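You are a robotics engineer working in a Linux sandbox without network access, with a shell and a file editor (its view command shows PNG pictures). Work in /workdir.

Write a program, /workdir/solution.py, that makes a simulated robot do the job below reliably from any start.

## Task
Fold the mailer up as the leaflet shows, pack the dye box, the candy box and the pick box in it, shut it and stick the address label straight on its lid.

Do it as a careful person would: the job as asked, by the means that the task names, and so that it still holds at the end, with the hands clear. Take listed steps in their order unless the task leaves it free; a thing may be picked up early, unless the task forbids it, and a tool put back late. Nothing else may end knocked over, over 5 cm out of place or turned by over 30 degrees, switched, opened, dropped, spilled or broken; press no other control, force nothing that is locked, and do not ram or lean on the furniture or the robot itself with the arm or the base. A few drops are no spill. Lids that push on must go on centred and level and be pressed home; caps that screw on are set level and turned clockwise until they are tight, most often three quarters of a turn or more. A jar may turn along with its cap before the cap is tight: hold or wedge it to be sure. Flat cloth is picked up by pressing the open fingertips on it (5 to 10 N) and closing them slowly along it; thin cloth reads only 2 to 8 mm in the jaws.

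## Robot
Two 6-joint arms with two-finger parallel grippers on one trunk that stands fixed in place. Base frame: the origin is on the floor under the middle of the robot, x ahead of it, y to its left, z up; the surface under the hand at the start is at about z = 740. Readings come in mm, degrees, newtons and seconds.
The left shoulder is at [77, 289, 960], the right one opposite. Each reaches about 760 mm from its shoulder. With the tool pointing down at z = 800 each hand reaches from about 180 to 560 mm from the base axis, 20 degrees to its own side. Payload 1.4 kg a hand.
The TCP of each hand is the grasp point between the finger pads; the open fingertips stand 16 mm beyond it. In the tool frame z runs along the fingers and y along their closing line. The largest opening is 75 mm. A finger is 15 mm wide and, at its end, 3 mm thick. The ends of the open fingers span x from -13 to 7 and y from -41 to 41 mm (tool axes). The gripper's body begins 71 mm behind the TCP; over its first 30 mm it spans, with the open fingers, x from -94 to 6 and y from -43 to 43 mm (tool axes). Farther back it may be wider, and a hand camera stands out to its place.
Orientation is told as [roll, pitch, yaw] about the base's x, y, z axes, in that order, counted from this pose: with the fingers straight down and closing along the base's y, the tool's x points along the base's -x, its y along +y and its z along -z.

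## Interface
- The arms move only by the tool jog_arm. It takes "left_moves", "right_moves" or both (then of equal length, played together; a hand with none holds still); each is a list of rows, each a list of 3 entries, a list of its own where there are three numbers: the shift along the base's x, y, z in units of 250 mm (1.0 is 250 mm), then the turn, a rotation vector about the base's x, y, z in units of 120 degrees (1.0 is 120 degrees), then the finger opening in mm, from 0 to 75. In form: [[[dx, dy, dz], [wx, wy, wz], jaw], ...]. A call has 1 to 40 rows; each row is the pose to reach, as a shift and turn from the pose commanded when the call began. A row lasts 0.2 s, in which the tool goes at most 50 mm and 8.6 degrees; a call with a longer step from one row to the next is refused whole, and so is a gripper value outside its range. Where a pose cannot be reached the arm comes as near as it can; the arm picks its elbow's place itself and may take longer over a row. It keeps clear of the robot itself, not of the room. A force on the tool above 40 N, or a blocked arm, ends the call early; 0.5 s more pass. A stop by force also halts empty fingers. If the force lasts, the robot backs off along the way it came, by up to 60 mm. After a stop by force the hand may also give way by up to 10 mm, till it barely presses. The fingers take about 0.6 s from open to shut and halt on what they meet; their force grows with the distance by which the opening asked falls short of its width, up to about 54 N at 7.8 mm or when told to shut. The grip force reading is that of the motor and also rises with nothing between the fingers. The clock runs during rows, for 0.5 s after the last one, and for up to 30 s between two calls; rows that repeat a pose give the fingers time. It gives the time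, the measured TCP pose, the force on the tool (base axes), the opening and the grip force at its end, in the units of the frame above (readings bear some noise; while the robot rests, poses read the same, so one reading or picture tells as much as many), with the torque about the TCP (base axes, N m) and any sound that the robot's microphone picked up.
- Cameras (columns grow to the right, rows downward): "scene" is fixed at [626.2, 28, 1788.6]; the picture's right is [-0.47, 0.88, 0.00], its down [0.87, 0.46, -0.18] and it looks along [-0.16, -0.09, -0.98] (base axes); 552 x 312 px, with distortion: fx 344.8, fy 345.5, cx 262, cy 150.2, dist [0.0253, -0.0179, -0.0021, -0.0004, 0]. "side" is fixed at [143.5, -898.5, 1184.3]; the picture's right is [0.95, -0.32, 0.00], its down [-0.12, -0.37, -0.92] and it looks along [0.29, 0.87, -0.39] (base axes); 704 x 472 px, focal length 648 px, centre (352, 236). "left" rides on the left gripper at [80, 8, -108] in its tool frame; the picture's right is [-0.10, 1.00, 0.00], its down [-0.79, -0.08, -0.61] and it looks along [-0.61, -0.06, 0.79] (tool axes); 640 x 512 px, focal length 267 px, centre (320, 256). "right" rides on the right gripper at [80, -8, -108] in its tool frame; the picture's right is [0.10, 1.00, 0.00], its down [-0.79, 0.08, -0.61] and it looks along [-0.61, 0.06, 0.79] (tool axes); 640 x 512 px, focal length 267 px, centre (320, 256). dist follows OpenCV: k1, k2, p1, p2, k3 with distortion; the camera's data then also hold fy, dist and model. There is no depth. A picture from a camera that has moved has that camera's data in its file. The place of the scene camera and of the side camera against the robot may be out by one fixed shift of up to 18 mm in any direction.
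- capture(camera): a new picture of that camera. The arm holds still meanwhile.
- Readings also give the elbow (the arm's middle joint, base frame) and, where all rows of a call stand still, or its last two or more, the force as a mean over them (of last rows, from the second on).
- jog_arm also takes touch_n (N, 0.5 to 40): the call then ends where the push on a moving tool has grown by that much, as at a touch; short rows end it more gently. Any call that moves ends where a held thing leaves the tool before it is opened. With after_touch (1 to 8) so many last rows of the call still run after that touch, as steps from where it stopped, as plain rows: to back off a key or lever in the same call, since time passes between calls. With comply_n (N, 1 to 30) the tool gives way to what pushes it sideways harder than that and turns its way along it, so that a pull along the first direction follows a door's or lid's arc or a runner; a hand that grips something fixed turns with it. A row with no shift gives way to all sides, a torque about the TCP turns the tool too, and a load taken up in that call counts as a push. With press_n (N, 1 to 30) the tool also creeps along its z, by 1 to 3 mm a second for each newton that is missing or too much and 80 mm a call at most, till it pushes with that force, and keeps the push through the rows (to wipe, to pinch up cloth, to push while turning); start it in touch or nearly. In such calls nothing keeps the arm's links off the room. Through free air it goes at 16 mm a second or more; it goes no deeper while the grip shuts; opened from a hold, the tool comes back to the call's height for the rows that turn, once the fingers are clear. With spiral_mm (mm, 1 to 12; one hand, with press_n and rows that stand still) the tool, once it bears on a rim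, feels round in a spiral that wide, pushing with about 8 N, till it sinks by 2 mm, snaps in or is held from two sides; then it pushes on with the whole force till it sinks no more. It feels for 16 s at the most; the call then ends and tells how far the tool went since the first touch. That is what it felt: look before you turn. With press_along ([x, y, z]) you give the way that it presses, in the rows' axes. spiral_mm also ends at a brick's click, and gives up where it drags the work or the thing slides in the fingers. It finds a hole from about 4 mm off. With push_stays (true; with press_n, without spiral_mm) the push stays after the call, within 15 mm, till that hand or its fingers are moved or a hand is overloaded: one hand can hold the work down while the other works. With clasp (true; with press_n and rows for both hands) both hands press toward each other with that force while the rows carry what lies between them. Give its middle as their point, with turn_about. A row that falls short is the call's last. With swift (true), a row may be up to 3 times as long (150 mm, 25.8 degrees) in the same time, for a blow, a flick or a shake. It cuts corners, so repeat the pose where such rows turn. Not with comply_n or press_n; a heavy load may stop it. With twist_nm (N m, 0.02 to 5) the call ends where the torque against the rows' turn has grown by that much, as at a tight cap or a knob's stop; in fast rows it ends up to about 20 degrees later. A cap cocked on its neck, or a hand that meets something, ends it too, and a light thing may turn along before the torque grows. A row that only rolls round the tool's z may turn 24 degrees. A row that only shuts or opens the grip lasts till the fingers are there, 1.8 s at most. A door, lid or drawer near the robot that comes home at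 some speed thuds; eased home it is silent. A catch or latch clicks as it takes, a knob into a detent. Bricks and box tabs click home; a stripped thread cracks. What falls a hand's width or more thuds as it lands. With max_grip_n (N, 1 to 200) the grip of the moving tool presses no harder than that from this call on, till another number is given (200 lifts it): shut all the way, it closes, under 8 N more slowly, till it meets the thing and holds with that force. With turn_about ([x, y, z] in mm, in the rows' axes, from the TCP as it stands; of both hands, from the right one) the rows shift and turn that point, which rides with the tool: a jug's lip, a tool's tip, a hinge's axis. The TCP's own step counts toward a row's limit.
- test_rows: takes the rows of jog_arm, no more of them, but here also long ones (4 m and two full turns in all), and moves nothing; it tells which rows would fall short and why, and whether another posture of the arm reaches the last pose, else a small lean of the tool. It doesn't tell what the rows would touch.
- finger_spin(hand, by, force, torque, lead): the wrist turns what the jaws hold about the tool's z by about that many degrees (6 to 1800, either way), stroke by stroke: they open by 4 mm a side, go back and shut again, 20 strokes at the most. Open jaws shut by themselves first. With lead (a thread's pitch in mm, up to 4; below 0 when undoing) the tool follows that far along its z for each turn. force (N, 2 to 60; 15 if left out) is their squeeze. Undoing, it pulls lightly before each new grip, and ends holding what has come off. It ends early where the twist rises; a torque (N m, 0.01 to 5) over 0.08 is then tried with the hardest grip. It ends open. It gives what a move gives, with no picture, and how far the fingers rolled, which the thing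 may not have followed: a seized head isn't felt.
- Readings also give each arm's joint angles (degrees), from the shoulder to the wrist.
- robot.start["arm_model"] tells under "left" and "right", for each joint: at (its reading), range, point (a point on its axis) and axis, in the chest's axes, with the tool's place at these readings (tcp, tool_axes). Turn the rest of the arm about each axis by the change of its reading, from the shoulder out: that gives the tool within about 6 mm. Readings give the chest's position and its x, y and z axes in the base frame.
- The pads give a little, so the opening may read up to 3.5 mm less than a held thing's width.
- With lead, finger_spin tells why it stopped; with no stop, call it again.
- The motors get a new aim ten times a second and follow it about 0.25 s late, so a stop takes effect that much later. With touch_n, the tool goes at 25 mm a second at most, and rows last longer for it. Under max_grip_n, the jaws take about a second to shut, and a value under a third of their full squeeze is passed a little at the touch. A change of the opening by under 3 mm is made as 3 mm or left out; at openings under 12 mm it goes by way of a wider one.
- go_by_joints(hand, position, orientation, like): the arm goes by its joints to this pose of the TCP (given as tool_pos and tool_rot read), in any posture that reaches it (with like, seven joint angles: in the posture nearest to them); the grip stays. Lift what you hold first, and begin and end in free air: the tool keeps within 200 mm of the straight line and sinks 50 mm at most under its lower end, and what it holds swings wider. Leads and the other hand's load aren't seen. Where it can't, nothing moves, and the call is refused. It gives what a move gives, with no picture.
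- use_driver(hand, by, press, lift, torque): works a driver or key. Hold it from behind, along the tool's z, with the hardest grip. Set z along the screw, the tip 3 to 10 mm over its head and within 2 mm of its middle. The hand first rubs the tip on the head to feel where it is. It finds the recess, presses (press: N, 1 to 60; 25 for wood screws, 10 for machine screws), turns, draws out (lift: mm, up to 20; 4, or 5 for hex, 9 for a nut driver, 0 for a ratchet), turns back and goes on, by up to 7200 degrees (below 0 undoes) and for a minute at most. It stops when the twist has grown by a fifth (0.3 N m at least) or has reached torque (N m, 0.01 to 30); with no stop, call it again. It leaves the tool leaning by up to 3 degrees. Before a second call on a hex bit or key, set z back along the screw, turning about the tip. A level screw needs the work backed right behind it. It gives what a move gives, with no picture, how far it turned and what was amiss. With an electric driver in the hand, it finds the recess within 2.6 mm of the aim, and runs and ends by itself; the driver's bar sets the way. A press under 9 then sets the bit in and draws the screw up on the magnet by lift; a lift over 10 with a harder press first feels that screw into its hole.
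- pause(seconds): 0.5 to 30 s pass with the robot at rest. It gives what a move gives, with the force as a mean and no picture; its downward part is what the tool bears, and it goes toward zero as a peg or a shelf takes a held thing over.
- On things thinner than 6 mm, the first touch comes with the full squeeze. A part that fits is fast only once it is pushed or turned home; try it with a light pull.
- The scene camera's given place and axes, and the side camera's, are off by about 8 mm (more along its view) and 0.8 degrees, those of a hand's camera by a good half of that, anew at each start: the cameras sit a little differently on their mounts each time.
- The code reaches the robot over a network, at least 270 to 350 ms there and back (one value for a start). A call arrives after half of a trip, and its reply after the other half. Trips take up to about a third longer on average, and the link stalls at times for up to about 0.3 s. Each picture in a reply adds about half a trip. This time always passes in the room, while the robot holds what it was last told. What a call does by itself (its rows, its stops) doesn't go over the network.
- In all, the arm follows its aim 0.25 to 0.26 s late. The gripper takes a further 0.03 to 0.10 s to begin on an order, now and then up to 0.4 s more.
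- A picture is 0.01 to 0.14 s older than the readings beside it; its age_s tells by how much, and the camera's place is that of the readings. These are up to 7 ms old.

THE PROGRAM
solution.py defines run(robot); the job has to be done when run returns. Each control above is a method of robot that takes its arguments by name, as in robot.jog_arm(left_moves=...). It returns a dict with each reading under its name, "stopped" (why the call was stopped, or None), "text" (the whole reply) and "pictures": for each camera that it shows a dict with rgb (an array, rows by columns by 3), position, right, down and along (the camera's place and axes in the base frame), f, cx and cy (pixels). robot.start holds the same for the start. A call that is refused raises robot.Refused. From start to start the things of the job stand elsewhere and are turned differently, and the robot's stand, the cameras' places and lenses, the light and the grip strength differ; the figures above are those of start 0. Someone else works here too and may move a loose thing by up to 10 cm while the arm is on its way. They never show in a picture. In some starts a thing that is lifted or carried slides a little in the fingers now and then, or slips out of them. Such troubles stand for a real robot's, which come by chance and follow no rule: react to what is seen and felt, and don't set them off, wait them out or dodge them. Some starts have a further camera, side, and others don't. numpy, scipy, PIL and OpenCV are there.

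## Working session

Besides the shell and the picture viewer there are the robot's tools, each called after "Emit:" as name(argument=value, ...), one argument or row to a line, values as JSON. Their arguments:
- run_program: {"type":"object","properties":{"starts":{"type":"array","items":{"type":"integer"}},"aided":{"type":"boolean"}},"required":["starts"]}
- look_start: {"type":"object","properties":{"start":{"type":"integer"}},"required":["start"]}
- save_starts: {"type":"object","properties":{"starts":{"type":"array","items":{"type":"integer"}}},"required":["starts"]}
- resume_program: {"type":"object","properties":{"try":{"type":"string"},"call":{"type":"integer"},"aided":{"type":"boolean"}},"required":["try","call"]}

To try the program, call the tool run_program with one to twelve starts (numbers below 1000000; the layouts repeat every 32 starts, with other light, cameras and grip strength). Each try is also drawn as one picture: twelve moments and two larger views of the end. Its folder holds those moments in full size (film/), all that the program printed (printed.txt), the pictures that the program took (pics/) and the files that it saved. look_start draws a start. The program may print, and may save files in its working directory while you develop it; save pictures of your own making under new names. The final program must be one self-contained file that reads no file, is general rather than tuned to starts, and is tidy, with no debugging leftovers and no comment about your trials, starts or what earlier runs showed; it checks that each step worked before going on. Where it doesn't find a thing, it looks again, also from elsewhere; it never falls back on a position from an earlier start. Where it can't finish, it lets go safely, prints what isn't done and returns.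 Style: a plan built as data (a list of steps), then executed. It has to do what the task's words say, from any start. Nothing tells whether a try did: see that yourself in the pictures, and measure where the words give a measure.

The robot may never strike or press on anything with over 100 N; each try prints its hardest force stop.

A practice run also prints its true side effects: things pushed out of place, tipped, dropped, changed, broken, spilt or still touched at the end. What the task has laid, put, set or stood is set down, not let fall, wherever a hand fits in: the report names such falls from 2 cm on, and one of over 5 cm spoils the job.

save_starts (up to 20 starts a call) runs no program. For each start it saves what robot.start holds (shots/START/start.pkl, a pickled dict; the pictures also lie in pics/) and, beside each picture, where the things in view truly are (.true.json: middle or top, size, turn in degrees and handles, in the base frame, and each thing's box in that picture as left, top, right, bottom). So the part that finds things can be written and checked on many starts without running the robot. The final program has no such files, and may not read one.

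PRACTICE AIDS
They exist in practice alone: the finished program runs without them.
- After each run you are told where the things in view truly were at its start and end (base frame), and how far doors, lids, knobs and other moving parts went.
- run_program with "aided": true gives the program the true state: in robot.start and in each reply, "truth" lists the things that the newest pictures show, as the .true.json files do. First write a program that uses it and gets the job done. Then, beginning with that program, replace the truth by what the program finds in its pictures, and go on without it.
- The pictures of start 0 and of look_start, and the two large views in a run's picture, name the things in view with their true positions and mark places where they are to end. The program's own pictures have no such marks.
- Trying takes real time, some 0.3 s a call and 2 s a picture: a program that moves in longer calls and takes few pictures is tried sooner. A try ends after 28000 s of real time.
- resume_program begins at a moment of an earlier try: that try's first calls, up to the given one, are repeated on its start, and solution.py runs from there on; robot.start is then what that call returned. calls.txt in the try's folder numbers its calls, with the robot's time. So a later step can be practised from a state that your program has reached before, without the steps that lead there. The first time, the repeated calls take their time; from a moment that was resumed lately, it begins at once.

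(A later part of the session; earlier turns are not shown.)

```bash
cd /workdir; ls; wc -l src/*.py; cat solution.py; cat dev.py; cat exp.py
```

```text
__pycache__
build.py
calfit.py
chk.py
cl.py
comp.py
dev.py
dry.py
ed.py
ev.py
exp.py
geo.py
job.py
kin.py
lib.py
montage.py
ms.py
off.py
old
ops.py
ops2.py
ops3.py
ops4.py
ops5.py
ops6.py
ops7.py
ops8.py
ops9.py
pics
probe_an.py
rect.py
rig.py
runs
shots
solution.py
src
start0
states
survey.py
t.py
t2.py
t3.py
t4.py
t5.py
tops.py
truths.py
v
vis.py
   117 src/a_geometry.py
   358 src/b_arm.py
   126 src/c_mailer.py
   260 src/d_view.py
   111 src/d_view2.py
   109 src/e_rig.py
    96 src/f_survey.py
   101 src/g_place.py
   132 src/h_fold.py
   315 src/i_fold.py
   179 src/j_pack.py
   132 src/k_shut.py
    81 src/l_label.py
    62 src/z_plan.py
  2179 total
import sys
sys.path.insert(0,'/workdir')
from exp import run
"""development wrapper: logging and truth (not part of the final program)"""
import sys,pickle,time,traceback,os,glob,re
sys.path.insert(0,'/workdir')
import numpy as np
import job
from job import *
np.set_printoptions(precision=1,suppress=True,linewidth=200)
T={};NOW={};PICS=[];MOVES=[];LOOKS=[];N=[0];J=[None];CFG=dict(override=False,last=99,verbose=False,attempts=2)
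RUN=os.path.basename(os.getcwd());START=int(RUN.split('start')[-1].split('_')[0]) if 'start' in RUN else -1
def short(n): return ''.join(w[0] for w in n.split()).upper()
_call=Rig.call
def call(self,control,**a):
    N[0]+=1
    r=_call(self,control,**a)
    read={k:v for k,v in self.last.items() if k not in('pictures','truth','text')}
    if control=='capture':
        NOW.clear()
        for t in r.get('truth') or []: T[t['name']]=NOW[t['name']]=t
        PICS.append(dict(cam=a['camera'],pic={k:v for k,v in r['pictures'][a['camera']].items() if k!='rgb'},read=read,n=N[0],truth=r.get('truth'),
                         png=cv2.imencode('.png',r['pictures'][a['camera']]['rgb'])[1],mailer=copy.deepcopy(J[0].mailer) if J[0] else None))
    else: MOVES.append(dict(n=N[0],control=control,kw={k:v for k,v in a.items() if not k.endswith('moves')},read=read,aim={h.name:h.aim for h in self.hands},
                            where=[f.name+':%d'%f.lineno for f in traceback.extract_stack()[-8:-1] if f.filename.endswith('job.py')]))
    if r.get('heard') and 'click' not in r['heard']: print('   heard',N[0],r['heard'][:60])
    return r
Rig.call=call
def true_angles(src=None): return {k[7:]:t['now'] for k,t in (src or NOW).items() if k.startswith('mailer ') and 'now' in t}
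_locate=job.locate
def locate(views,mailer,spans,*a,**k):
    t0=time.process_time();seen,share=_locate(views,mailer,spans,*a,**k);tr=true_angles()
    LOOKS.append(dict(pic=len(PICS)-1,prior=copy.deepcopy(mailer),spans=spans,args=(a,k),seen=copy.deepcopy(seen),share=share,cpu=time.process_time()-t0))
    bad=[n for n in spans if n in tr and abs(tr[n]-seen.angles[n])>5]
    if bad or share<.55 or CFG['verbose']: print('   look',len(PICS)-1,'n',N[0],'share %.2f'%share,' '.join('%s %.0f/%.0f'%(short(n),seen.angles[n],tr.get(n,np.nan)) for n in spans))
    if CFG['override']:
        for n in bad: seen.angles[n]=tr[n]
    return seen,share
job.locate=locate
_let_go=job.let_go
def let_go(j):
    print('   n',N[0],[f.name+':%d'%f.lineno for f in traceback.extract_tb(sys.exc_info()[2])][1:4])
    try: j.rig.call('capture',camera='scene')
    except Trouble: pass
    _let_go(j)
job.let_go=let_go
def save(**k):
    j=J[0];pickle.dump(dict(pics=PICS,moves=MOVES,looks=LOOKS,cal={h.name:h.calibration.values for h in j.rig.hands},wood={h.name:h.wood for h in j.rig.hands},**k),open('log.pkl','wb'))
def keep(j,i):
    robot,last=j.rig.robot,j.rig.last;j.rig.robot=None;j.rig.last={k:v for k,v in last.items() if k not in('pictures','truth')}
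    os.makedirs('/workdir/states',exist_ok=True)
    pickle.dump((j,i,N[0],T),open('/workdir/states/%s_%02d_%d_%.1f.pkl'%(RUN,i,N[0],last['time']),'wb'));j.rig.robot,j.rig.last=robot,last
def restore(robot):
    t=robot.start['time'];c=[]
    for f in glob.glob('/workdir/states/*_start%d_*.pkl'%START):
        c.append((abs(float(f[:-4].split('_')[-1])-t),f))
    f=min(c)[1];j,i,N[0],tt=pickle.load(open(f,'rb'));T.update(tt);j.rig.robot,j.rig.last=robot,robot.start
    print('resumed',os.path.basename(f),'dt %.1f'%min(c)[0]);return j,i
def state(j):
    m=j.mailer;t=T.get('mailer');s='M %.0f,%.0f,%.0f'%(m.x,m.y,m.yaw)
    if t: s+=' d%.0f,%.0f,%.0f'%(m.x-t['centre'][0],m.y-t['centre'][1],wrap(m.yaw-t['yaw']))
    return s
def main(robot,**cfg):
    CFG.update(cfg);first=0
    if robot.start['time']>1: j,first=restore(robot)
    else: j=Job(robot)
    J[0]=j;old=true_angles(T) if T else {};t0=time.time()
    try:
        for i,step in list(enumerate(PLAN))[first:CFG['last']+1]:
            if i>first: keep(j,i)
            if not perform(j,*step,attempts=CFG['attempts']): raise RuntimeError('step')
            new=true_angles(T) if T else {}
            print(i,step[1].__name__,'n%d t%.0f'%(N[0],j.rig.last['time']),state(j),' '.join('%s=%.0f'%(short(k),v) for k,v in new.items() if abs(v-old.get(k,0))>3));old=new
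        keep(j,i+1)
    except Exception as e:
        print('FAILED',i,'n',N[0],repr(e)[:250],[f.name+':%d'%f.lineno for f in traceback.extract_tb(e.__traceback__)][2:])
    for c in ('scene','side'):
        try: j.rig.call('capture',camera=c)
        except Trouble: pass
    print('end',state(j),' '.join('%s=%.0f'%(short(k),v) for k,v in true_angles(T).items() if abs(v)>3),'real %.0f'%(time.time()-t0));save()
import dev,job
from dev import *
def fw(j):
    hand=j.rig.right if j.mailer.y<0 or 1 else j.rig.left
    c={h:mailer_demand(j,front_stroke_work(h)).margins(j.mailer)[0] for h in j.rig.hands};hand=max(c,key=c.get);print('margin',hand.name,c[hand])
    _s=job.stroke
    def stroke(hand,leaf,angle,top,tilt):
        n=len(MOVES)
        try: _s(hand,leaf,angle,top,tilt)
        finally: print(' a%.0f t%.1f'%(angle,tilt),' '.join('%.0f/j%.0f'%(np.linalg.norm(m['read'][hand.name+'_contact_force']),m['read'][hand.name+'_opening']) for m in MOVES[n+3:n+10]),state(j))
    job.stroke=stroke
    with held_down(hand.other,ON_SIDE): raise_leaf(j,hand,front_wall(),48,top=40)
    print(j.angle('front wall'))
def run(robot):
    PLAN[1:]=[('fw',fw,())];dev.main(robot,override=True,attempts=1)
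```

```bash
cd /workdir; cat src/a_geometry.py src/b_arm.py
```

```text
"""Folds the mailer, packs the three boxes in it, shuts it and sticks the address label on its lid.

Lengths are in mm, angles in degrees and forces in N. Hand poses are written for the right hand in a
frame on the table (u to the right, v away from the robot, z up) and are mirrored for the left hand.
"""
import copy
import itertools
import math
import re
from contextlib import contextmanager
from dataclasses import dataclass, replace

import cv2
import numpy as np
from scipy import ndimage
from scipy.spatial.transform import Rotation

TABLE = 740.0
UPRIGHT = np.eye(3)


class Trouble(Exception):
    """A step did not go as it should."""


# ---------------------------------------------------------------- geometry

def vec(*values):
    return np.array(values, float)


def rotation(vector):
    return cv2.Rodrigues(np.radians(np.asarray(vector, float)))[0]


def rotation_vector(matrix):
    return Rotation.from_matrix(matrix).as_rotvec(degrees=True)


def rx(angle):
    return rotation((angle, 0, 0))


def ry(angle):
    return rotation((0, angle, 0))


def rz(angle):
    return rotation((0, 0, angle))


def polar(angle):
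    return vec(math.cos(math.radians(angle)), math.sin(math.radians(angle)))


def wrap(angle, period=360):
    return (angle + period / 2) % period - period / 2


def corners(*spans):
    return np.array(list(itertools.product(*spans)), float)


def rectangle(length, width, height=0, shift=0):
    return vec((1, 1, 0), (-1, 1, 0), (-1, -1, 0), (1, -1, 0)) * vec(length, width, 0) / 2 + vec(0, shift, height)


def dense(polygons, step=12):
    """Points along the outlines of polygons."""
    return np.vstack([np.linspace(start, end, 1 + int(np.linalg.norm(end - start) / step), endpoint=False)
                      for polygon in polygons for start, end in zip(polygon, np.roll(polygon, -1, axis=0))])


@dataclass
class Frame:
    """A place on the table. At a yaw of -90 its v axis points straight away from the robot."""
    x: float
    y: float
    yaw: float = -90.0

    @property
    def origin(self):
        return vec(self.x, self.y, TABLE)

    @property
    def axes(self):
        return rz(self.yaw)

    def to_base(self, points):
        return np.asarray(points, float) @ self.axes.T + self.origin

    def to_local(self, points):
        return (np.asarray(points, float) - self.origin) @ self.axes

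    def place(self):
        return Frame(self.x, self.y, self.yaw)

    def put(self, other):
        self.x, self.y, self.yaw = other.x, other.y, other.yaw

    def distance(self, other):
        return math.hypot(self.x - other.x, self.y - other.y)


def climb(score, start, steps, rounds=3):
    """Pattern search for the highest score near start."""
    best, steps = np.array(start, float), np.array(steps, float)
    top = score(best)
    for _ in range(rounds):
        for _ in range(12):
            trials = [best + sign * step for step in np.diag(steps) for sign in (1, -1)]
            scores = [score(trial) for trial in trials]
            if max(scores) <= top:
                break
            best, top = trials[int(np.argmax(scores))], max(scores)
        steps /= 2
    return best, top


# ---------------------------------------------------------------- arms

TIP = 16.0                                              # fingertips beyond the TCP
CAMERA_PITCH = 37.7
DOWN = (0, 0, -1)
LEVEL = np.diag([-1.0, 1.0, -1.0])                      # tool axes at roll, pitch, yaw = 0
PLAIN = vec((0, -1, 0), (-1, 0, 0), (0, 0, -1))         # the same in a frame at a yaw of -90
JOINT_RANGE = vec((-148, 173), (-88, 118), (22, 175), (-88, 88), (2, 178), (-118, 118))
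STIFFNESS = vec(320, 320, 320, 36, 15, 12)              # N m per radian
SAG = vec(0, 1.5, 0.8, 3.1, 8.0, 1.7)                   # bend beyond the readings, per metre of the hand's lever
FINGER = ((16, -5.5, 2), (-6, -29, 5.5), (-28, -56, 14), (-44, -94, 23), (-55, -94, 24.5))  # z, least x, thickness


def forward(side, angles):
    """TCP, tool axes, joint points and joint axes of the left (side 1) or right (side -1) arm."""
    y = 300 * side
    points = vec((60, y, 960), (80, y, 960), (80, y, 1224), (20, y, 1469), (20, y, 1543), (20, y, 1543))
    axes = vec((0, 0, -side), (0, 1, 0), (0, 1, 0), (0, 1, 0), (-side, 0, 0), (0, 1, 0))
    turn, shift = UPRIGHT, np.zeros(3)
    for i, angle in enumerate(angles):
        step = rotation(axes[i] * angle)
        placed = turn @ points[i] + shift
        axes[i], turn = turn @ axes[i], turn @ step
        shift, points[i] = placed - turn @ points[i], placed
    return turn @ vec(64, 133.7 * side, 1543) + shift, turn @ vec((1, 0, 0), (0, 0, -side), (0, side, 0)), points, axes


def inverse(side, position, axes):
    """Joint angles for a tool pose, or None beyond the arm's length."""
    wx, wy, wz = (position - 166.3 * axes[:, 2] - 44 * axes[:, 0] - (60, 300 * side, 960)).tolist()
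    (xx, yx, zx), (xy, yy, zy), (xz, yz, zz) = axes.tolist()
    swing = math.atan2(wy, wx)
    cos, sin = math.cos(swing), math.sin(swing)
    pitch = math.atan2(zx * cos + zy * sin, zz) % math.tau
    out, up = math.hypot(wx, wy) - 20 - 74 * math.sin(pitch), wz - 74 * math.cos(pitch)
    upper, fore = 264, math.hypot(60, 245)
    bend = (out ** 2 + up ** 2 - upper ** 2 - fore ** 2) / (2 * upper * fore)
    if abs(bend) > 1:
        return None
    bend = math.acos(bend)
    shoulder = math.atan2(out, up) - math.atan2(fore * math.sin(bend), upper + fore * math.cos(bend))
    elbow = bend + math.atan2(60, 245)
    tilt = math.acos(max(-1, min(1, side * (zx * sin - zy * cos))))
    a, b, c = cos * math.cos(pitch), sin * math.cos(pitch), -math.sin(pitch)
    roll = side * math.atan2(a * yx + b * yy + c * yz, a * xx + b * xy + c * xz)
    return np.degrees((-side * swing, shoulder, elbow, pitch - shoulder - elbow, tilt, roll))


def leeway(side, position, axes):
    """How far the joints stay within their ranges."""
    angles = inverse(side, position, axes)
    if angles is None:
        return -60.0
    return min((angles - JOINT_RANGE[:, 0]).min(), (JOINT_RANGE[:, 1] - angles).min())


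def within_reach(side, position, axes):
    """The pose itself, or the nearest one pitched or rolled about the fingertips that the arm reaches."""
    if leeway(side, position, axes) > 0.5:
        return position, axes
    tip = position + TIP * axes[:, 2]
    across = vec(300 * side - tip[1], tip[0] - 60, 0)
    for angle, axis, sign in itertools.product(range(1, 50), (across / np.linalg.norm(across), axes[:, 2]), (1, -1)):
        turned = rotation(axis * angle * sign) @ axes
        if leeway(side, tip - TIP * turned[:, 2], turned) > 0.5:
            return tip - TIP * turned[:, 2], turned
    raise Trouble("a pose is out of reach")


def levers(side, angles, point=None):
    """Joint torques in N m per newton at a point, or else at the hand's centre of mass."""
    position, axes, points, joint_axes = forward(side, angles)
    point = position - axes @ (30, 0, 85) if point is None else point
    return np.cross(joint_axes, (point - points) / 1000)


class Calibration:
    """How an arm truly stands: shift and turn of its base, joint offsets, shift and turn of its camera."""
    USUAL = vec(1.8, 0, -1, 0, -1, 0, 0, 0.2, 0.1, 0.1, 0, 0, 0, 0, 0, 0, 0, 0)
    SPREAD = vec(9, 2.5, 1, 0.35, 0.5, 0.4, 0.5, 0.5, 0.4, 1.9, 1.6, 2.8, 3, 3.5, 12, 0.4, 0.4, 0.4)

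    def __init__(self, side, values=USUAL):
        self.side, self.values, self.offsets = side, values, values[6:12]
        self.mount = np.r_[ry(-CAMERA_PITCH) @ values[12:15], values[15:]]
        shoulder = vec(60, 300 * side, 960)
        self.turn = rotation(values[3:6])
        self.shift = values[:3] + shoulder - self.turn @ shoulder

    def bend(self, angles):
        return self.offsets + SAG * (levers(self.side, angles) @ DOWN)

    def true_pose(self, angles):
        """TCP, tool axes and joint points at these joint readings."""
        position, axes, points, _ = forward(self.side, angles + self.bend(angles))
        return self.turn @ position + self.shift, self.turn @ axes, points @ self.turn.T + self.shift

    def readings(self, position, axes):
        """The joint readings at which the tool truly has this pose, or a near one."""
        angles = inverse(self.side, *within_reach(self.side, self.turn.T @ (position - self.shift), self.turn.T @ axes))
        return angles - self.bend(angles)

    def camera_pose(self, view):
        """Where the hand's camera truly was for a picture."""
        (read, read_axes), (position, axes, _) = forward(self.side, view.angles)[:2], self.true_pose(view.angles)
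        position = position + axes @ (read_axes.T @ (view.given.position - read) + self.mount[:3])
        return position, axes @ rotation(self.mount[3:]) @ read_axes.T @ view.given.axes

    def fingertip_pixels(self, view):
        """Where the open fingertips show in a picture."""
        position, axes = forward(self.side, view.angles)[:2]
        camera = view.given.moved(np.r_[axes @ self.mount[:3], axes @ self.mount[3:]])
        return camera.project(corners((6,), (-39.2, 39.2), (15.5,)) @ axes.T + position)


def gripper_parts(jaw):
    """The gripper as convex sets of points in tool axes: finger pieces, body, motor and camera."""
    parts = [np.vstack([corners((x, 6.5), (sign * jaw / 2, sign * (jaw / 2 + thick)), (z,)) for z, x, thick in pair])
             for pair in zip(FINGER, FINGER[1:]) for sign in (1, -1)]
    motor = vec(*[(*(30 * polar(angle) - (44, 0)), z) for angle in range(0, 360, 45) for z in (-81, -205)])
    return parts + [corners((-94, 7), (-43, 43), (-53, -81)), motor, corners((-15, 108), (-20, 20), (-106, -140))]


def gap(points, position, axes, jaw):
    """How far the gripper is from the nearest of these points; negative if one is within it."""
    half = max(43, jaw / 2 + 24)
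    middles = vec((-11, 0, 5), (-25, 0, -17), (-44, 0, -54), (-44, 0, -160), (46, 0, -123))
    sizes = vec((18, jaw / 2 + 6, 11), (32, jaw / 2 + 14, 11), (51, half, 27), (30, 30, 80), (62, 20, 17))
    beyond = np.abs((points - position) @ axes - middles[:, None]) - sizes[:, None]
    return (np.linalg.norm(np.maximum(beyond, 0), axis=2) + np.minimum(beyond.max(axis=2), 0)).min()


def between(start, end, step, turn_step):
    """Evenly spaced poses after one pose up to another."""
    shift, turn = end[0] - start[0], rotation_vector(end[1] @ start[1].T)
    count = math.ceil(max(np.linalg.norm(shift) / step, np.linalg.norm(turn) / turn_step, 1e-6))
    return [(start[0] + share * shift, rotation(share * turn) @ start[1]) for share in np.arange(1, count + 1) / count]


@dataclass
class Spot:
    """A pose of the hand, given by where a fingertip is."""
    tip: tuple
    turn: np.ndarray = None     # from fingers down, closing along u
    jaw: float = 0
    push: tuple = (0, 0, 0)     # force that the tip is to exert
    finger: int = 0             # which tip: 0 midway; unturned, 1 is the outer and -1 the inner one
    grip: float = None          # opening to ask for, where the card is to keep the fingers at jaw

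    def __post_init__(self):
        self.tip = np.array(self.tip, float)
        self.turn = UPRIGHT if self.turn is None else self.turn

    def shifted(self, u=0, v=0, z=0):
        return replace(self, tip=self.tip + (u, v, z))

    def backed(self, distance):
        """The same pose, drawn back along the fingers."""
        return replace(self, tip=self.tip + distance * self.turn[:, 2])

    def centred(self):
        """The same pose, given by the point between the fingertips."""
        return replace(self, tip=self.tip - self.turn[:, 0] * self.finger * self.jaw / 2, finger=0)

    def raised(self):
        """Higher by as much as a leaning fingertip's corner hangs below its middle."""
        return self.shifted(z=6 * abs(self.turn[2, 1]))

    def pressing(self, force):
        return replace(self, push=(0, 0, -force))

    def opened(self, jaw):
        return replace(self, jaw=jaw, grip=None)


class Hand:
    """One arm. It keeps track of its commanded pose and allows for the give of its joints."""

    def __init__(self, rig, name, frame):
        self.rig, self.name, self.frame = rig, name, frame
        self.side = 1 if name == "left" else -1
        self.mirror = np.diag([-self.side, 1.0, 1.0])
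        self.calibration, self.wood = Calibration(self.side), None
        self.aim, self.jaw = self.reading(), min(75.0, self.opening)

    @property
    def other(self):
        return self.rig.right if self.side == 1 else self.rig.left

    @property
    def opening(self):
        return self.rig.last[self.name + "_opening"]

    @contextmanager
    def working_in(self, frame):
        usual, self.frame = self.frame, frame
        try:
            yield
        finally:
            self.frame = usual

    def reading(self):
        turn = Rotation.from_euler("xyz", self.rig.last[self.name + "_tool_rot"], degrees=True).as_matrix()
        return vec(*self.rig.last[self.name + "_tool_pos"]), turn @ LEVEL

    def angles(self):
        return inverse(self.side, *self.reading())

    def true_pose(self):
        return self.calibration.true_pose(self.angles())

    def spot(self, finger=0):
        """Where the hand is now, in its frame."""
        position, axes = self.true_pose()[:2]
        turn = self.mirror @ self.frame.axes.T @ axes @ np.diag([1, -self.side, 1]) @ PLAIN.T
        tip = self.mirror @ self.frame.to_local(position) + turn @ vec(finger * self.opening / 2, 0, -TIP)
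        return Spot(tip, turn, self.opening, finger=finger, grip=self.jaw)

    def pose(self, spot, frame=None):
        """TCP and tool axes for a spot."""
        frame = frame or self.frame
        centre = spot.tip - spot.turn @ vec(spot.finger * spot.jaw / 2, 0, -TIP)
        axes = frame.axes @ self.mirror @ spot.turn @ PLAIN @ np.diag([1, -self.side, 1])
        return frame.to_base(self.mirror @ centre), axes

    def leeway(self, spots, frame=None):
        return min(leeway(self.side, *self.pose(spot, frame)) for spot in spots)

    def command(self, spot):
        """The pose and opening to command so that the hand comes to the spot and pushes as it says."""
        angles = self.calibration.readings(*self.pose(spot))
        position, axes = forward(self.side, angles)[:2]
        tip = position + axes @ (0, self.side * spot.finger * spot.jaw / 2, TIP)
        torque = levers(self.side, angles, tip) @ self.frame.axes @ self.mirror @ spot.push
        position, axes = forward(self.side, angles + np.degrees(torque / STIFFNESS))[:2]
        return position, axes, spot.jaw if spot.grip is None else spot.grip

    def push(self):
        """The force that the fingertips exert, from how far the joints trail their command."""
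        position, axes = self.reading()
        angles, aimed = self.angles(), inverse(self.side, *within_reach(self.side, *self.aim))
        weight = 1 / vec(1, 1, 1, 0.15, 0.1, 0.1)
        lever = levers(self.side, angles, position + TIP * axes[:, 2]) * weight[:, None]
        force = np.linalg.lstsq(lever, np.radians(aimed - angles) * STIFFNESS * weight, rcond=None)[0]
        return self.mirror @ self.frame.axes.T @ force

    def go(self, *spots, **options):
        return self.follow([self.command(spot) for spot in spots], **options)

    def risk(self, pose, jaw, obstacles):
        """Grows as a pose comes near to obstacles or to the ends of the joints' ranges."""
        return max(0, 25 - gap(obstacles, *pose, jaw)) ** 2 + 30 * max(0, 2 - leeway(self.side, *pose))

    def travel(self, spot, speed=240, rest=0):
        """Goes to a spot through free air, over or round the mailer and the other hand."""
        mailer, obstacles = self.rig.mailer, self.rig.obstacles(self)
        start, goal, jaw = self.true_pose()[:2], self.pose(spot), max(spot.jaw, self.opening)

        def moved(pose, height, out=-np.inf, front=np.inf):
            u, v, z = self.mirror @ mailer.to_local(pose[0])
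            return mailer.to_base(self.mirror @ (max(u, out), min(v, front), max(z, height))), pose[1]

        def cost(way):
            legs = list(zip([start] + way, way + [goal]))
            if max(np.linalg.norm(rotation_vector(a[1] @ b[1].T)) for a, b in legs) > 160:
                return np.inf
            return sum(self.risk(pose, jaw, obstacles) + 3 for leg in legs for pose in between(*leg, 30, 12))

        end = self.command(spot)
        halfway = forward(self.side, (self.angles() + self.calibration.readings(*goal)) / 2)[1]
        ways = [[], [((start[0] + goal[0]) / 2, halfway)]]
        for height in (120, 200, 260):
            first, last = moved(start, height), moved(goal, height)
            ways += [[first], [last], [first, last], [first, ((first[0] + last[0]) / 2, halfway), last],
                     [first, moved(start, height, 290), moved(goal, height, 290), last]]
            ways += [[first, (moved(start, height, 280, -50)[0], axes), last] for axes in (start[1], goal[1], halfway)]
        vias = [(*forward(self.side, self.calibration.readings(*pose))[:2], self.jaw) for pose in min(ways, key=cost)]
        self.follow(vias + [end], speed=speed, rest=rest)

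    def grip(self, jaw, rest=3, **options):
        return self.follow([(*self.aim, jaw)], rest=rest, **options)

    def nudge(self, shift, **options):
        return self.follow([(self.aim[0] + shift, self.aim[1], self.jaw)], **options)

    def follow(self, goals, speed=200, spin=40, rest=0, **options):
        """Moves through commanded poses, then stands still for so many rows. Returns what was heard."""
        rows = [(*within_reach(self.side, *pose), goal[2])
                for start, goal in zip([self.aim] + goals, goals) for pose in between(start, goal, speed / 5, spin / 5)]
        rows += rows[-1:] * rest
        heard = ""
        while rows:
            done = self.send(rows[:40], options)
            rows, heard = rows[done:], heard + str(self.rig.last.get("heard") or "")
        return heard

    def send(self, rows, options):
        """One jog call. Returns how many of the rows are done."""
        start, start_axes = self.aim
        moves = [[((position - start) / 250).tolist(), (rotation_vector(axes @ start_axes.T) / 120).tolist(), float(jaw)]
                 for position, axes, jaw in rows]
        reply = self.rig.call("jog_arm", **{self.name + "_moves": moves}, **options)
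        stopped = str(reply["stopped"] or "")
        row = re.search(r"row (\d+)", stopped)
        done = min(max(int(row.group(1)), 1), len(rows)) if row else len(rows)
        position, axes, self.jaw = rows[done - 1]
        if "press_n" in options:
            height = self.reading()[0][2] - max(0, reply[self.name + "_contact_force"][2]) / 2
            position = vec(*position[:2], height)
        self.aim = self.reading() if "now the measured" in stopped else (position, axes)
        if stopped and "left the tool" not in stopped:
            self.aim = self.reading()
            raise Trouble(f"the {self.name} hand was stopped: {stopped}")
        return done

    def miss(self, spot):
        """Goes to a spot in free air. Returns how far the joints' friction keeps the tip from it, along u and v."""
        self.go(spot, speed=60, rest=2)
        return np.clip(spot.tip - self.spot(spot.finger).tip, -4, 4)[:2]

    def settle(self, spot):
        """Lowers the fingertips till they press as the spot says. Returns how much higher than the spot that is."""
        height, touch = 3.0, [spot.pressing(0).shifted(z=-3)] * 2
        for _ in range(4):
            self.go(*touch, spot.shifted(z=height), speed=30, rest=1)
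            excess, touch = spot.push[2] - self.push()[2] - 3, []
            if abs(excess) < 3:
                break
            height += np.clip(excess / 4, -3, 3)
        return height

    def pinch(self, spot, **options):
        """Shuts the fingers on card."""
        self.go(spot, rest=4, max_grip_n=200, **options)
        if self.opening < 1:
            raise Trouble(f"the {self.name} hand missed the card")

    def swing(self, spots, force, **options):
        """Moves on from the first spot through the others while it presses the work down on the table."""
        goals = [self.command(spot) for spot in spots]
        sunk = vec(0, 0, self.aim[0][2] - goals[0][0][2])
        return self.follow([(position + sunk, axes, jaw) for position, axes, jaw in goals[1:]], speed=60, spin=25,
                           press_n=force, press_along=DOWN, **options)

    def leave(self, jaw=24, distance=90):
        """Lets go and draws back along the fingers."""
        self.grip(jaw, max_grip_n=200)
        self.nudge(-distance * self.aim[1][:, 2], speed=150, rest=1)
        self.anchor()

    def anchor(self):
        """Makes the commanded pose certain again after pressing. The hand has to be in free air."""
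        position, axes = self.reading()
        angles = Rotation.from_matrix(axes @ LEVEL).as_euler("xyz", degrees=True)
        self.rig.call("go_by_joints", hand=self.name, position=position.tolist(), orientation=angles.tolist(),
                      like=self.rig.last[self.name + "_joint angles"])
        self.aim = position, axes
```

```bash
cd /workdir; cat src/c_mailer.py src/e_rig.py src/f_survey.py src/g_place.py
```

```text
# ---------------------------------------------------------------- the mailer

HALF = 1.4      # half the card's thickness; the hinges lie this high


def mirrored(outline):
    return [(-u, v) for u, v in outline[::-1]]


def both_halves(outline):
    return outline + mirrored(outline)


class Panel:
    """A piece of the blank, as it lies flat: its hinge, its outline and points along that outline."""

    def __init__(self, parent, hinge, axis, outline):
        self.parent, self.hinge, self.axis = parent, vec(*hinge, HALF), vec(*axis, 0)
        self.outline = vec(*[(u, v, HALF) for u, v in outline])
        points, tangents = [], []
        for start, end in zip(self.outline, np.roll(self.outline, -1, axis=0)):
            length = np.linalg.norm(end - start)
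            count = max(1, int(length / 5))
            points += [start + (end - start) * (i + 0.5) / count for i in range(count)]
            tangents += [(end - start) / length] * count
        self.points, self.tangents = np.array(points), np.array(tangents)

    def contains(self, points):
        (u0, v0, _), (u1, v1, _) = self.outline.T, np.roll(self.outline, -1, axis=0).T
        u, v = points[:, :1], points[:, 1:2]
        return (((v0 > v) != (v1 > v)) & (u < u0 + (u1 - u0) * (v - v0) / (v1 - v0 + 1e-9))).sum(axis=1) % 2 == 1


def cut_blank():
    ear = [(100, 61.5), (149.5, 61.5), (153.5, 65.5), (153.5, 110.5), (129, 124), (100, 126.5)]
    wing = [(92.5, 131.5), (104.6, 133.6), (114.7, 138.6), (124.8, 146.1), (134.9, 156.2), (152.8, 180.8),
            (152.8, 214.5), (92.5, 236.3)]
    panels = {
        "base": Panel(None, (0, 0), (1, 0), both_halves([(103.3, -59), (103.3, 59)])),
        "front wall": Panel("base", (0, -59), (-1, 0),
                            both_halves([(3, -118.6), (7.3, -121.2), (10.3, -128.5), (100, -128.5), (100, -59)])),
        "back wall": Panel("base", (0, 59), (1, 0), both_halves([(100, 59), (100, 129.2)])),
        "lid": Panel("back wall", (0, 129.2), (1, 0), both_halves([(92.5, 129.2), (92.5, 243.6)])),
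        "tuck flap": Panel("lid", (0, 243.6), (1, 0),
                           both_halves([(88.7, 243.6), (88.7, 287), (86, 296), (79, 303.5), (70, 306.6)])),
    }
    for side, sign in (("right", 1), ("left", -1)):
        for name, parent, hinge, outline in (
                ("outer wall", "base", 103.3, [(103.3, -59.2), (173.3, -59.2), (173.3, 59.2), (103.3, 59.2)]),
                ("wall top", side + " outer wall", 173.3, [(173.3, -56), (180.1, -55.7), (180.1, 55.7), (173.3, 56)]),
                ("inner wall", side + " wall top", 180.1, [(180.1, -55.7), (247.3, -53), (247.3, 53), (180.1, 55.7)]),
                ("back ear", "back wall", 100, ear),
                ("front ear", "front wall", 100, [(u, -v) for u, v in ear[::-1]]),
                ("lid wing", "lid", 92.5, wing)):
            outline = outline if sign > 0 else mirrored(outline)
            panels[f"{side} {name}"] = Panel(parent, (sign * hinge, 0), (0, -sign), outline)
    return panels


PANELS = cut_blank()


class Mailer(Frame):
    """The mailer: the place of its base's middle and the angle of each crease (0 flat, 90 folded)."""

    def __init__(self, x=0.0, y=0.0, yaw=-90.0):
        super().__init__(x, y, yaw)
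        self.angles = dict.fromkeys(PANELS, 0.0)

    def changed(self, place=None, **angles):
        other = Mailer(*(place if place is not None else (self.x, self.y, self.yaw)))
        other.angles = {**self.angles, **angles}
        return other

    def poses(self):
        """Turn and shift of each panel, from the flat blank to the base frame."""
        poses = {"base": (self.axes, self.origin)}
        for name, panel in PANELS.items():
            if panel.parent:
                turn, shift = poses[panel.parent]
                folded = turn @ rotation(panel.axis * self.angles[name])
                poses[name] = folded, shift + (turn - folded) @ panel.hinge
        return poses

    def polygons(self):
        return [PANELS[name].outline @ turn.T + shift for name, (turn, shift) in self.poses().items()]

    def surface(self):
        """Points on the edges and the faces of the panels."""
        return dense([(polygon - polygon.mean(axis=0)) * size + polygon.mean(axis=0) for polygon in self.polygons() for size in (1, 0.4)], 40)

    def first_hit(self, eye, points):
        """Where the rays from the eye first meet card: 1 is at the points, infinite is nowhere."""
        first = np.full(len(points), np.inf)
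        for name, (turn, shift) in self.poses().items():
            start, rays = (eye - shift) @ turn, (points - eye) @ turn
            share = (HALF - start[2]) / (rays[:, 2] + 1e-9)
            hit = (share > 0) & (share < first) & PANELS[name].contains(start + share[:, None] * rays)
            first[hit] = share[hit]
        return first

    def rim(self, eye, names):
        """Points on the panels' outlines, on the face that the eye sees, and the way out across the line of sight.

        Returns each point's panel, its place on the flat blank, its place in the room and that way.
        """
        poses, parts = self.poses(), []
        for name in names:
            panel, (turn, shift) = PANELS[name], poses[name]
            face = np.sign((eye - shift) @ turn[:, 2] - HALF)
            flat = panel.points + (0, 0, HALF * face)
            placed = flat @ turn.T + shift
            out = np.cross(panel.tangents @ turn.T, eye - placed) * face
            parts.append((np.full(len(flat), name), flat, placed, out / np.linalg.norm(out, axis=1, keepdims=True)))
        return [np.concatenate(column) for column in zip(*parts)]


def with_children(names):
    """The panels that move with these creases."""
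    found = []
    for name, panel in PANELS.items():
        if name in names or panel.parent in found:
            found.append(name)
    return found


# ---------------------------------------------------------------- the robot and its cameras

REST = Spot((340, 0, 200))                  # in HOME
HOME = Frame(330, 0)
CAMERA = vec(0, -80, 124)                   # from the fingertips of an unturned hand
SIGHT = vec(0, 0.24, -0.97)                 # through the middle of what the gripper leaves open


def arm_solids(hand):
    """The hand and its arm as convex sets of points."""
    position, axes, joints = hand.true_pose()
    ball = np.vstack([np.eye(3), -np.eye(3), corners((-1, 1), (-1, 1), (-1, 1)) / math.sqrt(3)])
    links = [np.vstack([joints[i] + ball * radius, joints[i + 1] + ball * radius]) for i, radius in ((1, 65), (2, 55), (3, 50))]
    return [part @ axes.T + position for part in gripper_parts(hand.opening)], links


def find_fingertips(views):
    """The pixels of the two open fingertips: the dark wedges that stay the same in all of a hand's pictures."""
    brightest = np.max([view.rgb[190:270, 200:440, 0] for view in views], axis=0).astype(np.float32)
    fine = cv2.resize(brightest, None, fx=4, fy=4, interpolation=cv2.INTER_CUBIC)
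    dark = fine < (np.percentile(fine, 3) + np.median(fine[:40])) / 2
    tips = []
    for first in (0, 480):
        blobs, _ = ndimage.label(dark[:, first:first + 480])
        rows, columns = np.nonzero(blobs == np.bincount(blobs[-1], minlength=2)[1:].argmax() + 1)
        if len(rows) < 2000 or rows.min() == 0:
            return None
        tips.append((first + columns[rows < rows.min() + 6].mean(), rows.min()))
    return (vec(*tips) - 1.5) / 4 + (200, 190)


def looking_at(target, turn, distance):
    """The spot from which the hand's camera has the target in plain view."""
    return Spot(vec(*target) - turn @ (SIGHT * distance + CAMERA), turn)


class Rig:
    """The robot: its two hands, its latest readings and its cameras."""

    def __init__(self, robot, mailer):
        self.robot, self.last, self.mailer, self.clutter = robot, robot.start, mailer, np.zeros((0, 3))
        self.left, self.right = self.hands = Hand(self, "left", mailer), Hand(self, "right", mailer)

    def obstacles(self, hand):
        """Points on what a hand may run into: the mailer, the other hand and what stands on the table."""
        gripper, links = arm_solids(hand.other)
        return np.vstack([self.mailer.surface(), *gripper, dense(gripper[-3:], 40), links[-1], self.clutter])

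    def call(self, control, **arguments):
        try:
            reply = getattr(self.robot, control)(**arguments)
        except self.robot.Refused as refusal:
            raise Trouble(f"{control} was refused: {refusal}") from refusal
        self.last = reply if "left_tool_pos" in reply else self.last
        return reply

    def shoot(self, hand=None):
        """A picture from a hand's camera or the scene camera, with the robot itself left out."""
        name = hand.name if hand else "scene"
        view = View(self.call("capture", camera=name)["pictures"][name])
        if hand:
            view.side, view.wood, view.angles, view.given = hand.side, hand.wood, hand.angles(), copy.copy(view)
            view.position, view.axes = hand.calibration.camera_pose(view)
        for each in self.hands:
            gripper, links = arm_solids(each)
            if each is hand:
                view.hide(gripper[:-1], 14)
            else:
                view.hide(gripper + links, 10)
        return view

    def calibrate(self, views, blank):
        """Finds how the arms truly stand, and the blank's place, from the hands' pictures of the flat blank."""
        shots = {1: [], -1: []}
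        for view in views:
            fitted, information, count = align(view, blank)
            if count > 90:
                covariance = 1.6 * np.linalg.inv(information + 1e-4 * np.eye(6)) + np.diag([0.6] * 3 + [0.08] * 3) ** 2
                shots[view.side].append((view, fitted, np.linalg.cholesky(np.linalg.inv(covariance)).T))
        if min(map(len, shots.values())) < 4:
            raise Trouble("the hands' cameras do not see enough of the blank")
        tips = {side: find_fingertips([view for view in views if view.side == side]) for side in shots}

        def misfit(values):
            errors, turn = [], rz(values[38])
            for side, own in zip(shots, values[:36].reshape(2, 18)):
                arm = Calibration(side, Calibration.USUAL + own * Calibration.SPREAD)
                if tips[side] is not None:
                    errors.append((arm.fingertip_pixels(shots[side][0][0]) - tips[side]).ravel() / 0.6)
                for view, fitted, weight in shots[side]:
                    position, axes = arm.camera_pose(view)
                    position = blank.origin + turn.T @ (position - blank.origin - vec(*values[36:38], 0))
                    errors.append(weight @ np.r_[position - fitted.position, rotation_vector(turn.T @ axes @ fitted.axes.T)])
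            return np.concatenate(errors)

        values, prior = np.zeros(39), np.diag([1.0] * 36 + [0.0] * 3)
        for scale in (100, 6, 2, 2):
            errors = misfit(values)
            slopes = np.array([(misfit(values + step) - errors) / 0.01 for step in np.eye(39) * 0.01]).T
            weighted = slopes.T / np.sqrt(1 + (errors / scale) ** 2)
            values -= np.linalg.solve(weighted @ slopes + prior, weighted @ errors + prior @ values)
        for hand, own in zip(self.hands, values[:36].reshape(2, 18)):
            hand.calibration = Calibration(hand.side, Calibration.USUAL + own * Calibration.SPREAD)
            for view in views:
                if view.side == hand.side:
                    view.position, view.axes = hand.calibration.camera_pose(view)
        blank.put(Frame(blank.x + values[36], blank.y + values[37], blank.yaw + values[38]))


# ---------------------------------------------------------------- the job's state, and looking

TOUR = ((-30, 10, 15, 310), (0, 0, 30, 290), (0, 0, 0, 240), (0, 30, 0, 290), (45, 15, 5, 350), (60, 0, 25, 300),
        (90, 0, 0, 240), (90, 45, 0, 290), (125, 22, 12, 320))      # yaw, lean out, lean back, distance
OVERVIEWS = (((300, 240, 0), 28), ((330, -20, 0), 0))               # target in HOME, lean back
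ABOVE = Spot((60, 30, 150), rx(8))
OVER_FRONT = Spot((140, 5, 170), ry(20) @ rz(90))
BEFORE = Spot((60, -110, 170), rx(30))
BESIDE = Spot((230, 20, 230), ry(50) @ rz(90))


def facing(hand, place):
    """A frame at a place whose v axis points away from the hand's shoulder."""
    return Frame(place.x, place.y, math.degrees(math.atan2(place.y - 300 * hand.side, place.x - 60)) - 90)


class Job:
    """The robot and all that it knows of the table."""

    def __init__(self, robot):
        self.mailer = Mailer()
        self.rig = Rig(robot, self.mailer)
        self.boxes, self.packed, self.label, self.table = {}, [], None, None

    def picture(self, hand, spot, frame=None):
        """A picture from a spot, or from a safer one near it."""
        obstacles = self.rig.obstacles(hand)
        with hand.working_in(frame or self.mailer):
            shift = min(corners((0, 30, 60), (0, -30, 30, 60), (0, -20, 30)),
                        key=lambda shift: hand.risk(hand.pose(spot.shifted(*shift)), spot.jaw, obstacles) + np.abs(shift).sum() / 2)
            hand.travel(spot.shifted(*shift), rest=2)
        return self.rig.shoot(hand)

    def picture_of(self, hand, place, height, distance):
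        """A picture of something on the table, from as steeply above as the hand gets."""
        frame = Frame(place.x, place.y, np.clip(facing(hand, place).yaw, -130, -50))
        spot = max((looking_at((0, 0, height), rx(back), distance).opened(75) for back in (-10, 0, 12, 24, 36, 48)),
                   key=lambda spot: min(hand.leeway([spot], frame), 12) + spot.turn[2, 2])
        return self.picture(hand, spot, frame)

    def look(self, hand, spot, spans=None, frame=None):
        """Finds the mailer's place anew, and the angles of the creases in spans (least and most for each)."""
        views = [self.picture(hand, spot, frame)]
        for attempt in range(3):
            seen, share = locate(views, self.mailer, spans or {}, far=attempt > 0)
            if share > 0.4:
                self.mailer.put(seen)
                self.mailer.angles = seen.angles
                return
            if attempt:
                views = [self.picture(hand, spot.shifted(30, -20, 60), frame)]
        raise Trouble("the mailer is not to be found")

    def angle(self, crease):
        return self.mailer.angles[crease]


def rest(hand, jaw=None):
    """Takes the hand up and out to its own side."""
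    with hand.working_in(HOME):
        spot = REST.opened(hand.jaw if jaw is None else jaw)
        if np.linalg.norm(hand.spot().tip - spot.tip) > 15 or spot.jaw != hand.jaw:
            hand.travel(spot)


def survey(job):
    """Finds the blank, calibrates the arms on it from all round, and finds the other things."""
    rig, views = job.rig, []
    for hand in rig.hands:
        rest(hand, 75)
        views += [job.picture(hand, looking_at(target, rx(back), 370).opened(75), HOME) for target, back in OVERVIEWS]
        rest(hand)
    middle = find_blank(views + [rig.shoot()])[0].to_base((0, 50, 0))
    centre = Frame(np.clip(middle[0], 370, 470), np.clip(middle[1], -120, 60))
    for hand in rig.hands:
        spots = [looking_at((50, 0, 0), rx(back) @ ry(out) @ rz(yaw), distance).opened(75) for yaw, out, back, distance in TOUR]
        views += [job.picture(hand, spot, centre) for spot in spots if hand.leeway([spot], centre) > 1]
        rest(hand)
    blank, score = find_blank(views)
    if score < 0.5:
        raise Trouble("the blank is not to be found")
    rig.calibrate(views, blank)
    job.mailer.put(blank)
    for hand in rig.hands:
        own = [view for view in views if view.side == hand.side]
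        hand.wood = wood_colour(own, blank)
        for view in own:
            view.wood = hand.wood
    chart = Chart((TRUNK - 20, 850), (blank.y - 480, blank.y + 480))
    job.boxes, job.label = {name: find_box(views, name, chart) for name in BOXES}, find_label(views, chart)
    if job.label is None or None in job.boxes.values():
        raise Trouble("the boxes and the label are not all to be found")
    job.table = Table(views, blank, job.boxes, job.label)
    rig.clutter = job.table.clutter()


# ---------------------------------------------------------------- choosing places

LOCAL = Frame(0, 0, 0)
SLAB = vec(166, TABLE + 115)    # the upper front edge of the robot's foot: x and z


def clearance(beside, above):
    """The least distance from a block, of points that are so far beside it and above it; negative within it."""
    return (np.hypot(np.maximum(beside, 0), np.maximum(above, 0)) + np.minimum(np.maximum(beside, above), 0)).min()


class Demand:
    """What some work asks of a place: that the hands reach its spots, and room for them and for what they work on."""

    def __init__(self, job, spots, body, foot, avoid=None, obstacles=None):
        self.table, self.body, self.obstacles = job.table, body, obstacles
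        self.avoid = avoid or job.table.clear_of([box_outline(*box) for box in job.boxes.items()])
        self.poses = [(hand.side, *hand.pose(spot, LOCAL)) for hand, spot in spots]
        hands = np.vstack([np.vstack(gripper_parts(spot.jaw)) @ axes.T + position - LOCAL.origin
                           for (_, spot), (_, position, axes) in zip(spots, self.poses)])
        self.hands = hands[hands[:, 2] < max(150, hands[:, 2].min() + 1)]
        self.low = np.vstack([points[points[:, 2] < BOX_HEIGHT + 20] for points in (body, hands)])
        self.foot = np.vstack([foot, hands[hands[:, 2] < 6]])

    def margins(self, place):
        """How much there is to spare, in degrees of the joints' ranges or in units of 4 mm."""
        axes, shift, table = place.axes, vec(place.x, place.y, 0), self.table
        reach = min(leeway(side, axes @ position + shift, axes @ turn) for side, position, turn in self.poses)
        body, hands, low, foot = map(place.to_base, (self.body, self.hands, self.low, self.foot))
        lengths = (clearance(table.room(hands), self.hands[:, 2] - CLUTTER), table.room(body).min() + 8,
                   clearance(self.avoid(low), self.low[:, 2] - BOX_HEIGHT) + 8, table.inset(foot).min() + 8,
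                   table.inset(body).min() + 110, clearance(*(hands[:, ::2] - SLAB).T))
        if self.obstacles is not None:
            lengths += (min(gap(self.obstacles, axes @ position + shift, axes @ turn, 70) for _, position, turn in self.poses),)
        return np.r_[reach, vec(*lengths) / 4]

    def cost(self, place):
        margins = self.margins(place)
        return float((np.maximum(0, 8 - margins) ** 2 + 40 * np.maximum(0, 2 - margins)).sum())


def mailer_demand(job, spots, mailer=None, avoid=None):
    body = dense((mailer or job.mailer).changed((0, 0, 0)).polygons()) - LOCAL.origin
    return Demand(job, spots, body[body[:, 2] < CLUTTER + 10], rectangle(200, 90, shift=14), avoid)


def best_station(job, demand, near):
    """The best place for the mailer, facing the robot and not needlessly far from a given one."""
    def score(values):
        place = Frame(*values)
        return -demand.cost(place) - (place.distance(near) / 60) ** 2 - ((place.yaw + 90) / 8) ** 2

    grid = corners(job.table.front + np.arange(50, 300, 25), range(-150, 151, 30), range(-126, -53, 12))
    return Frame(*climb(score, max(grid, key=score), (12, 15, 6))[0])


def blend(keys, step=15):
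    """Places along a way through these (x, y, yaw), about so many mm or a third as many degrees apart."""
    legs = [np.linspace(a, b, 2 + int(np.abs((b - a) * (1, 1, 3)).max() / step))[1:] for a, b in zip(keys, keys[1:])]
    return np.vstack(legs)


def route(job, goal):
    """A way for the flat blank to a place, turning about its middle where there is most room."""
    middle, mailer = vec(0, 63, 0), job.mailer
    outline = (dense([panel.outline for panel in PANELS.values()], 25) - middle) @ (1, 1j, 0)
    start, end = mailer.to_base(middle)[:2], goal.to_base(middle)[:2]
    short = wrap(goal.yaw - mailer.yaw)

    def cost(way):
        points = (way[:, :2] @ (1, 1j))[:, None] + np.exp(1j * np.radians(way[:, 2:])) * outline
        points = np.dstack([points.real, points.imag])
        tight = np.maximum(0, 25 - job.table.room(points).min(axis=1))
        overhang = np.maximum(0, -20 - job.table.inset(points).min(axis=1))
        return tight.max() ** 2 + (tight ** 2).sum() / 20 + overhang.max() ** 2 / 100 + 3 * len(way)

    vias = [(start + end) / 2, *(end + corners(range(-120, 41, 20), range(-150, 151, 30)))]
    ways = [blend([vec(*start, mailer.yaw), vec(*via, mailer.yaw + share * turn),
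                   vec(*via, mailer.yaw + (1 - share) * turn), vec(*end, mailer.yaw + turn)])
            for turn in (short, short - math.copysign(360, short)) if abs(turn) < 230 for via in vias for share in (0, 0.25, 0.5)]
    return [Frame(*(way[:2] - (rz(way[2]) @ middle)[:2]), wrap(way[2])) for way in min(ways, key=cost)]


def carry(job, hand, spot, way):
    """Takes the mailer along a way by the hold that the hand has on it."""
    goals = []
    for place in [job.mailer.place()] + way if way else []:
        job.mailer.put(place)
        goals.append(hand.command(spot.shifted(z=3)))
    hand.follow(goals + [hand.command(spot)], speed=80, spin=25, rest=1)


def way_to_station(job, spots):
    """The way to a better place for the work at these spots; empty if the present one will do."""
    demand, mailer = mailer_demand(job, spots), job.mailer
    goal = best_station(job, demand, mailer)
    if demand.cost(mailer) < demand.cost(goal) + 6:
        return []
    return [Frame(*values) for values in blend([vec(mailer.x, mailer.y, mailer.yaw), vec(goal.x, goal.y, goal.yaw)], 30)]
```

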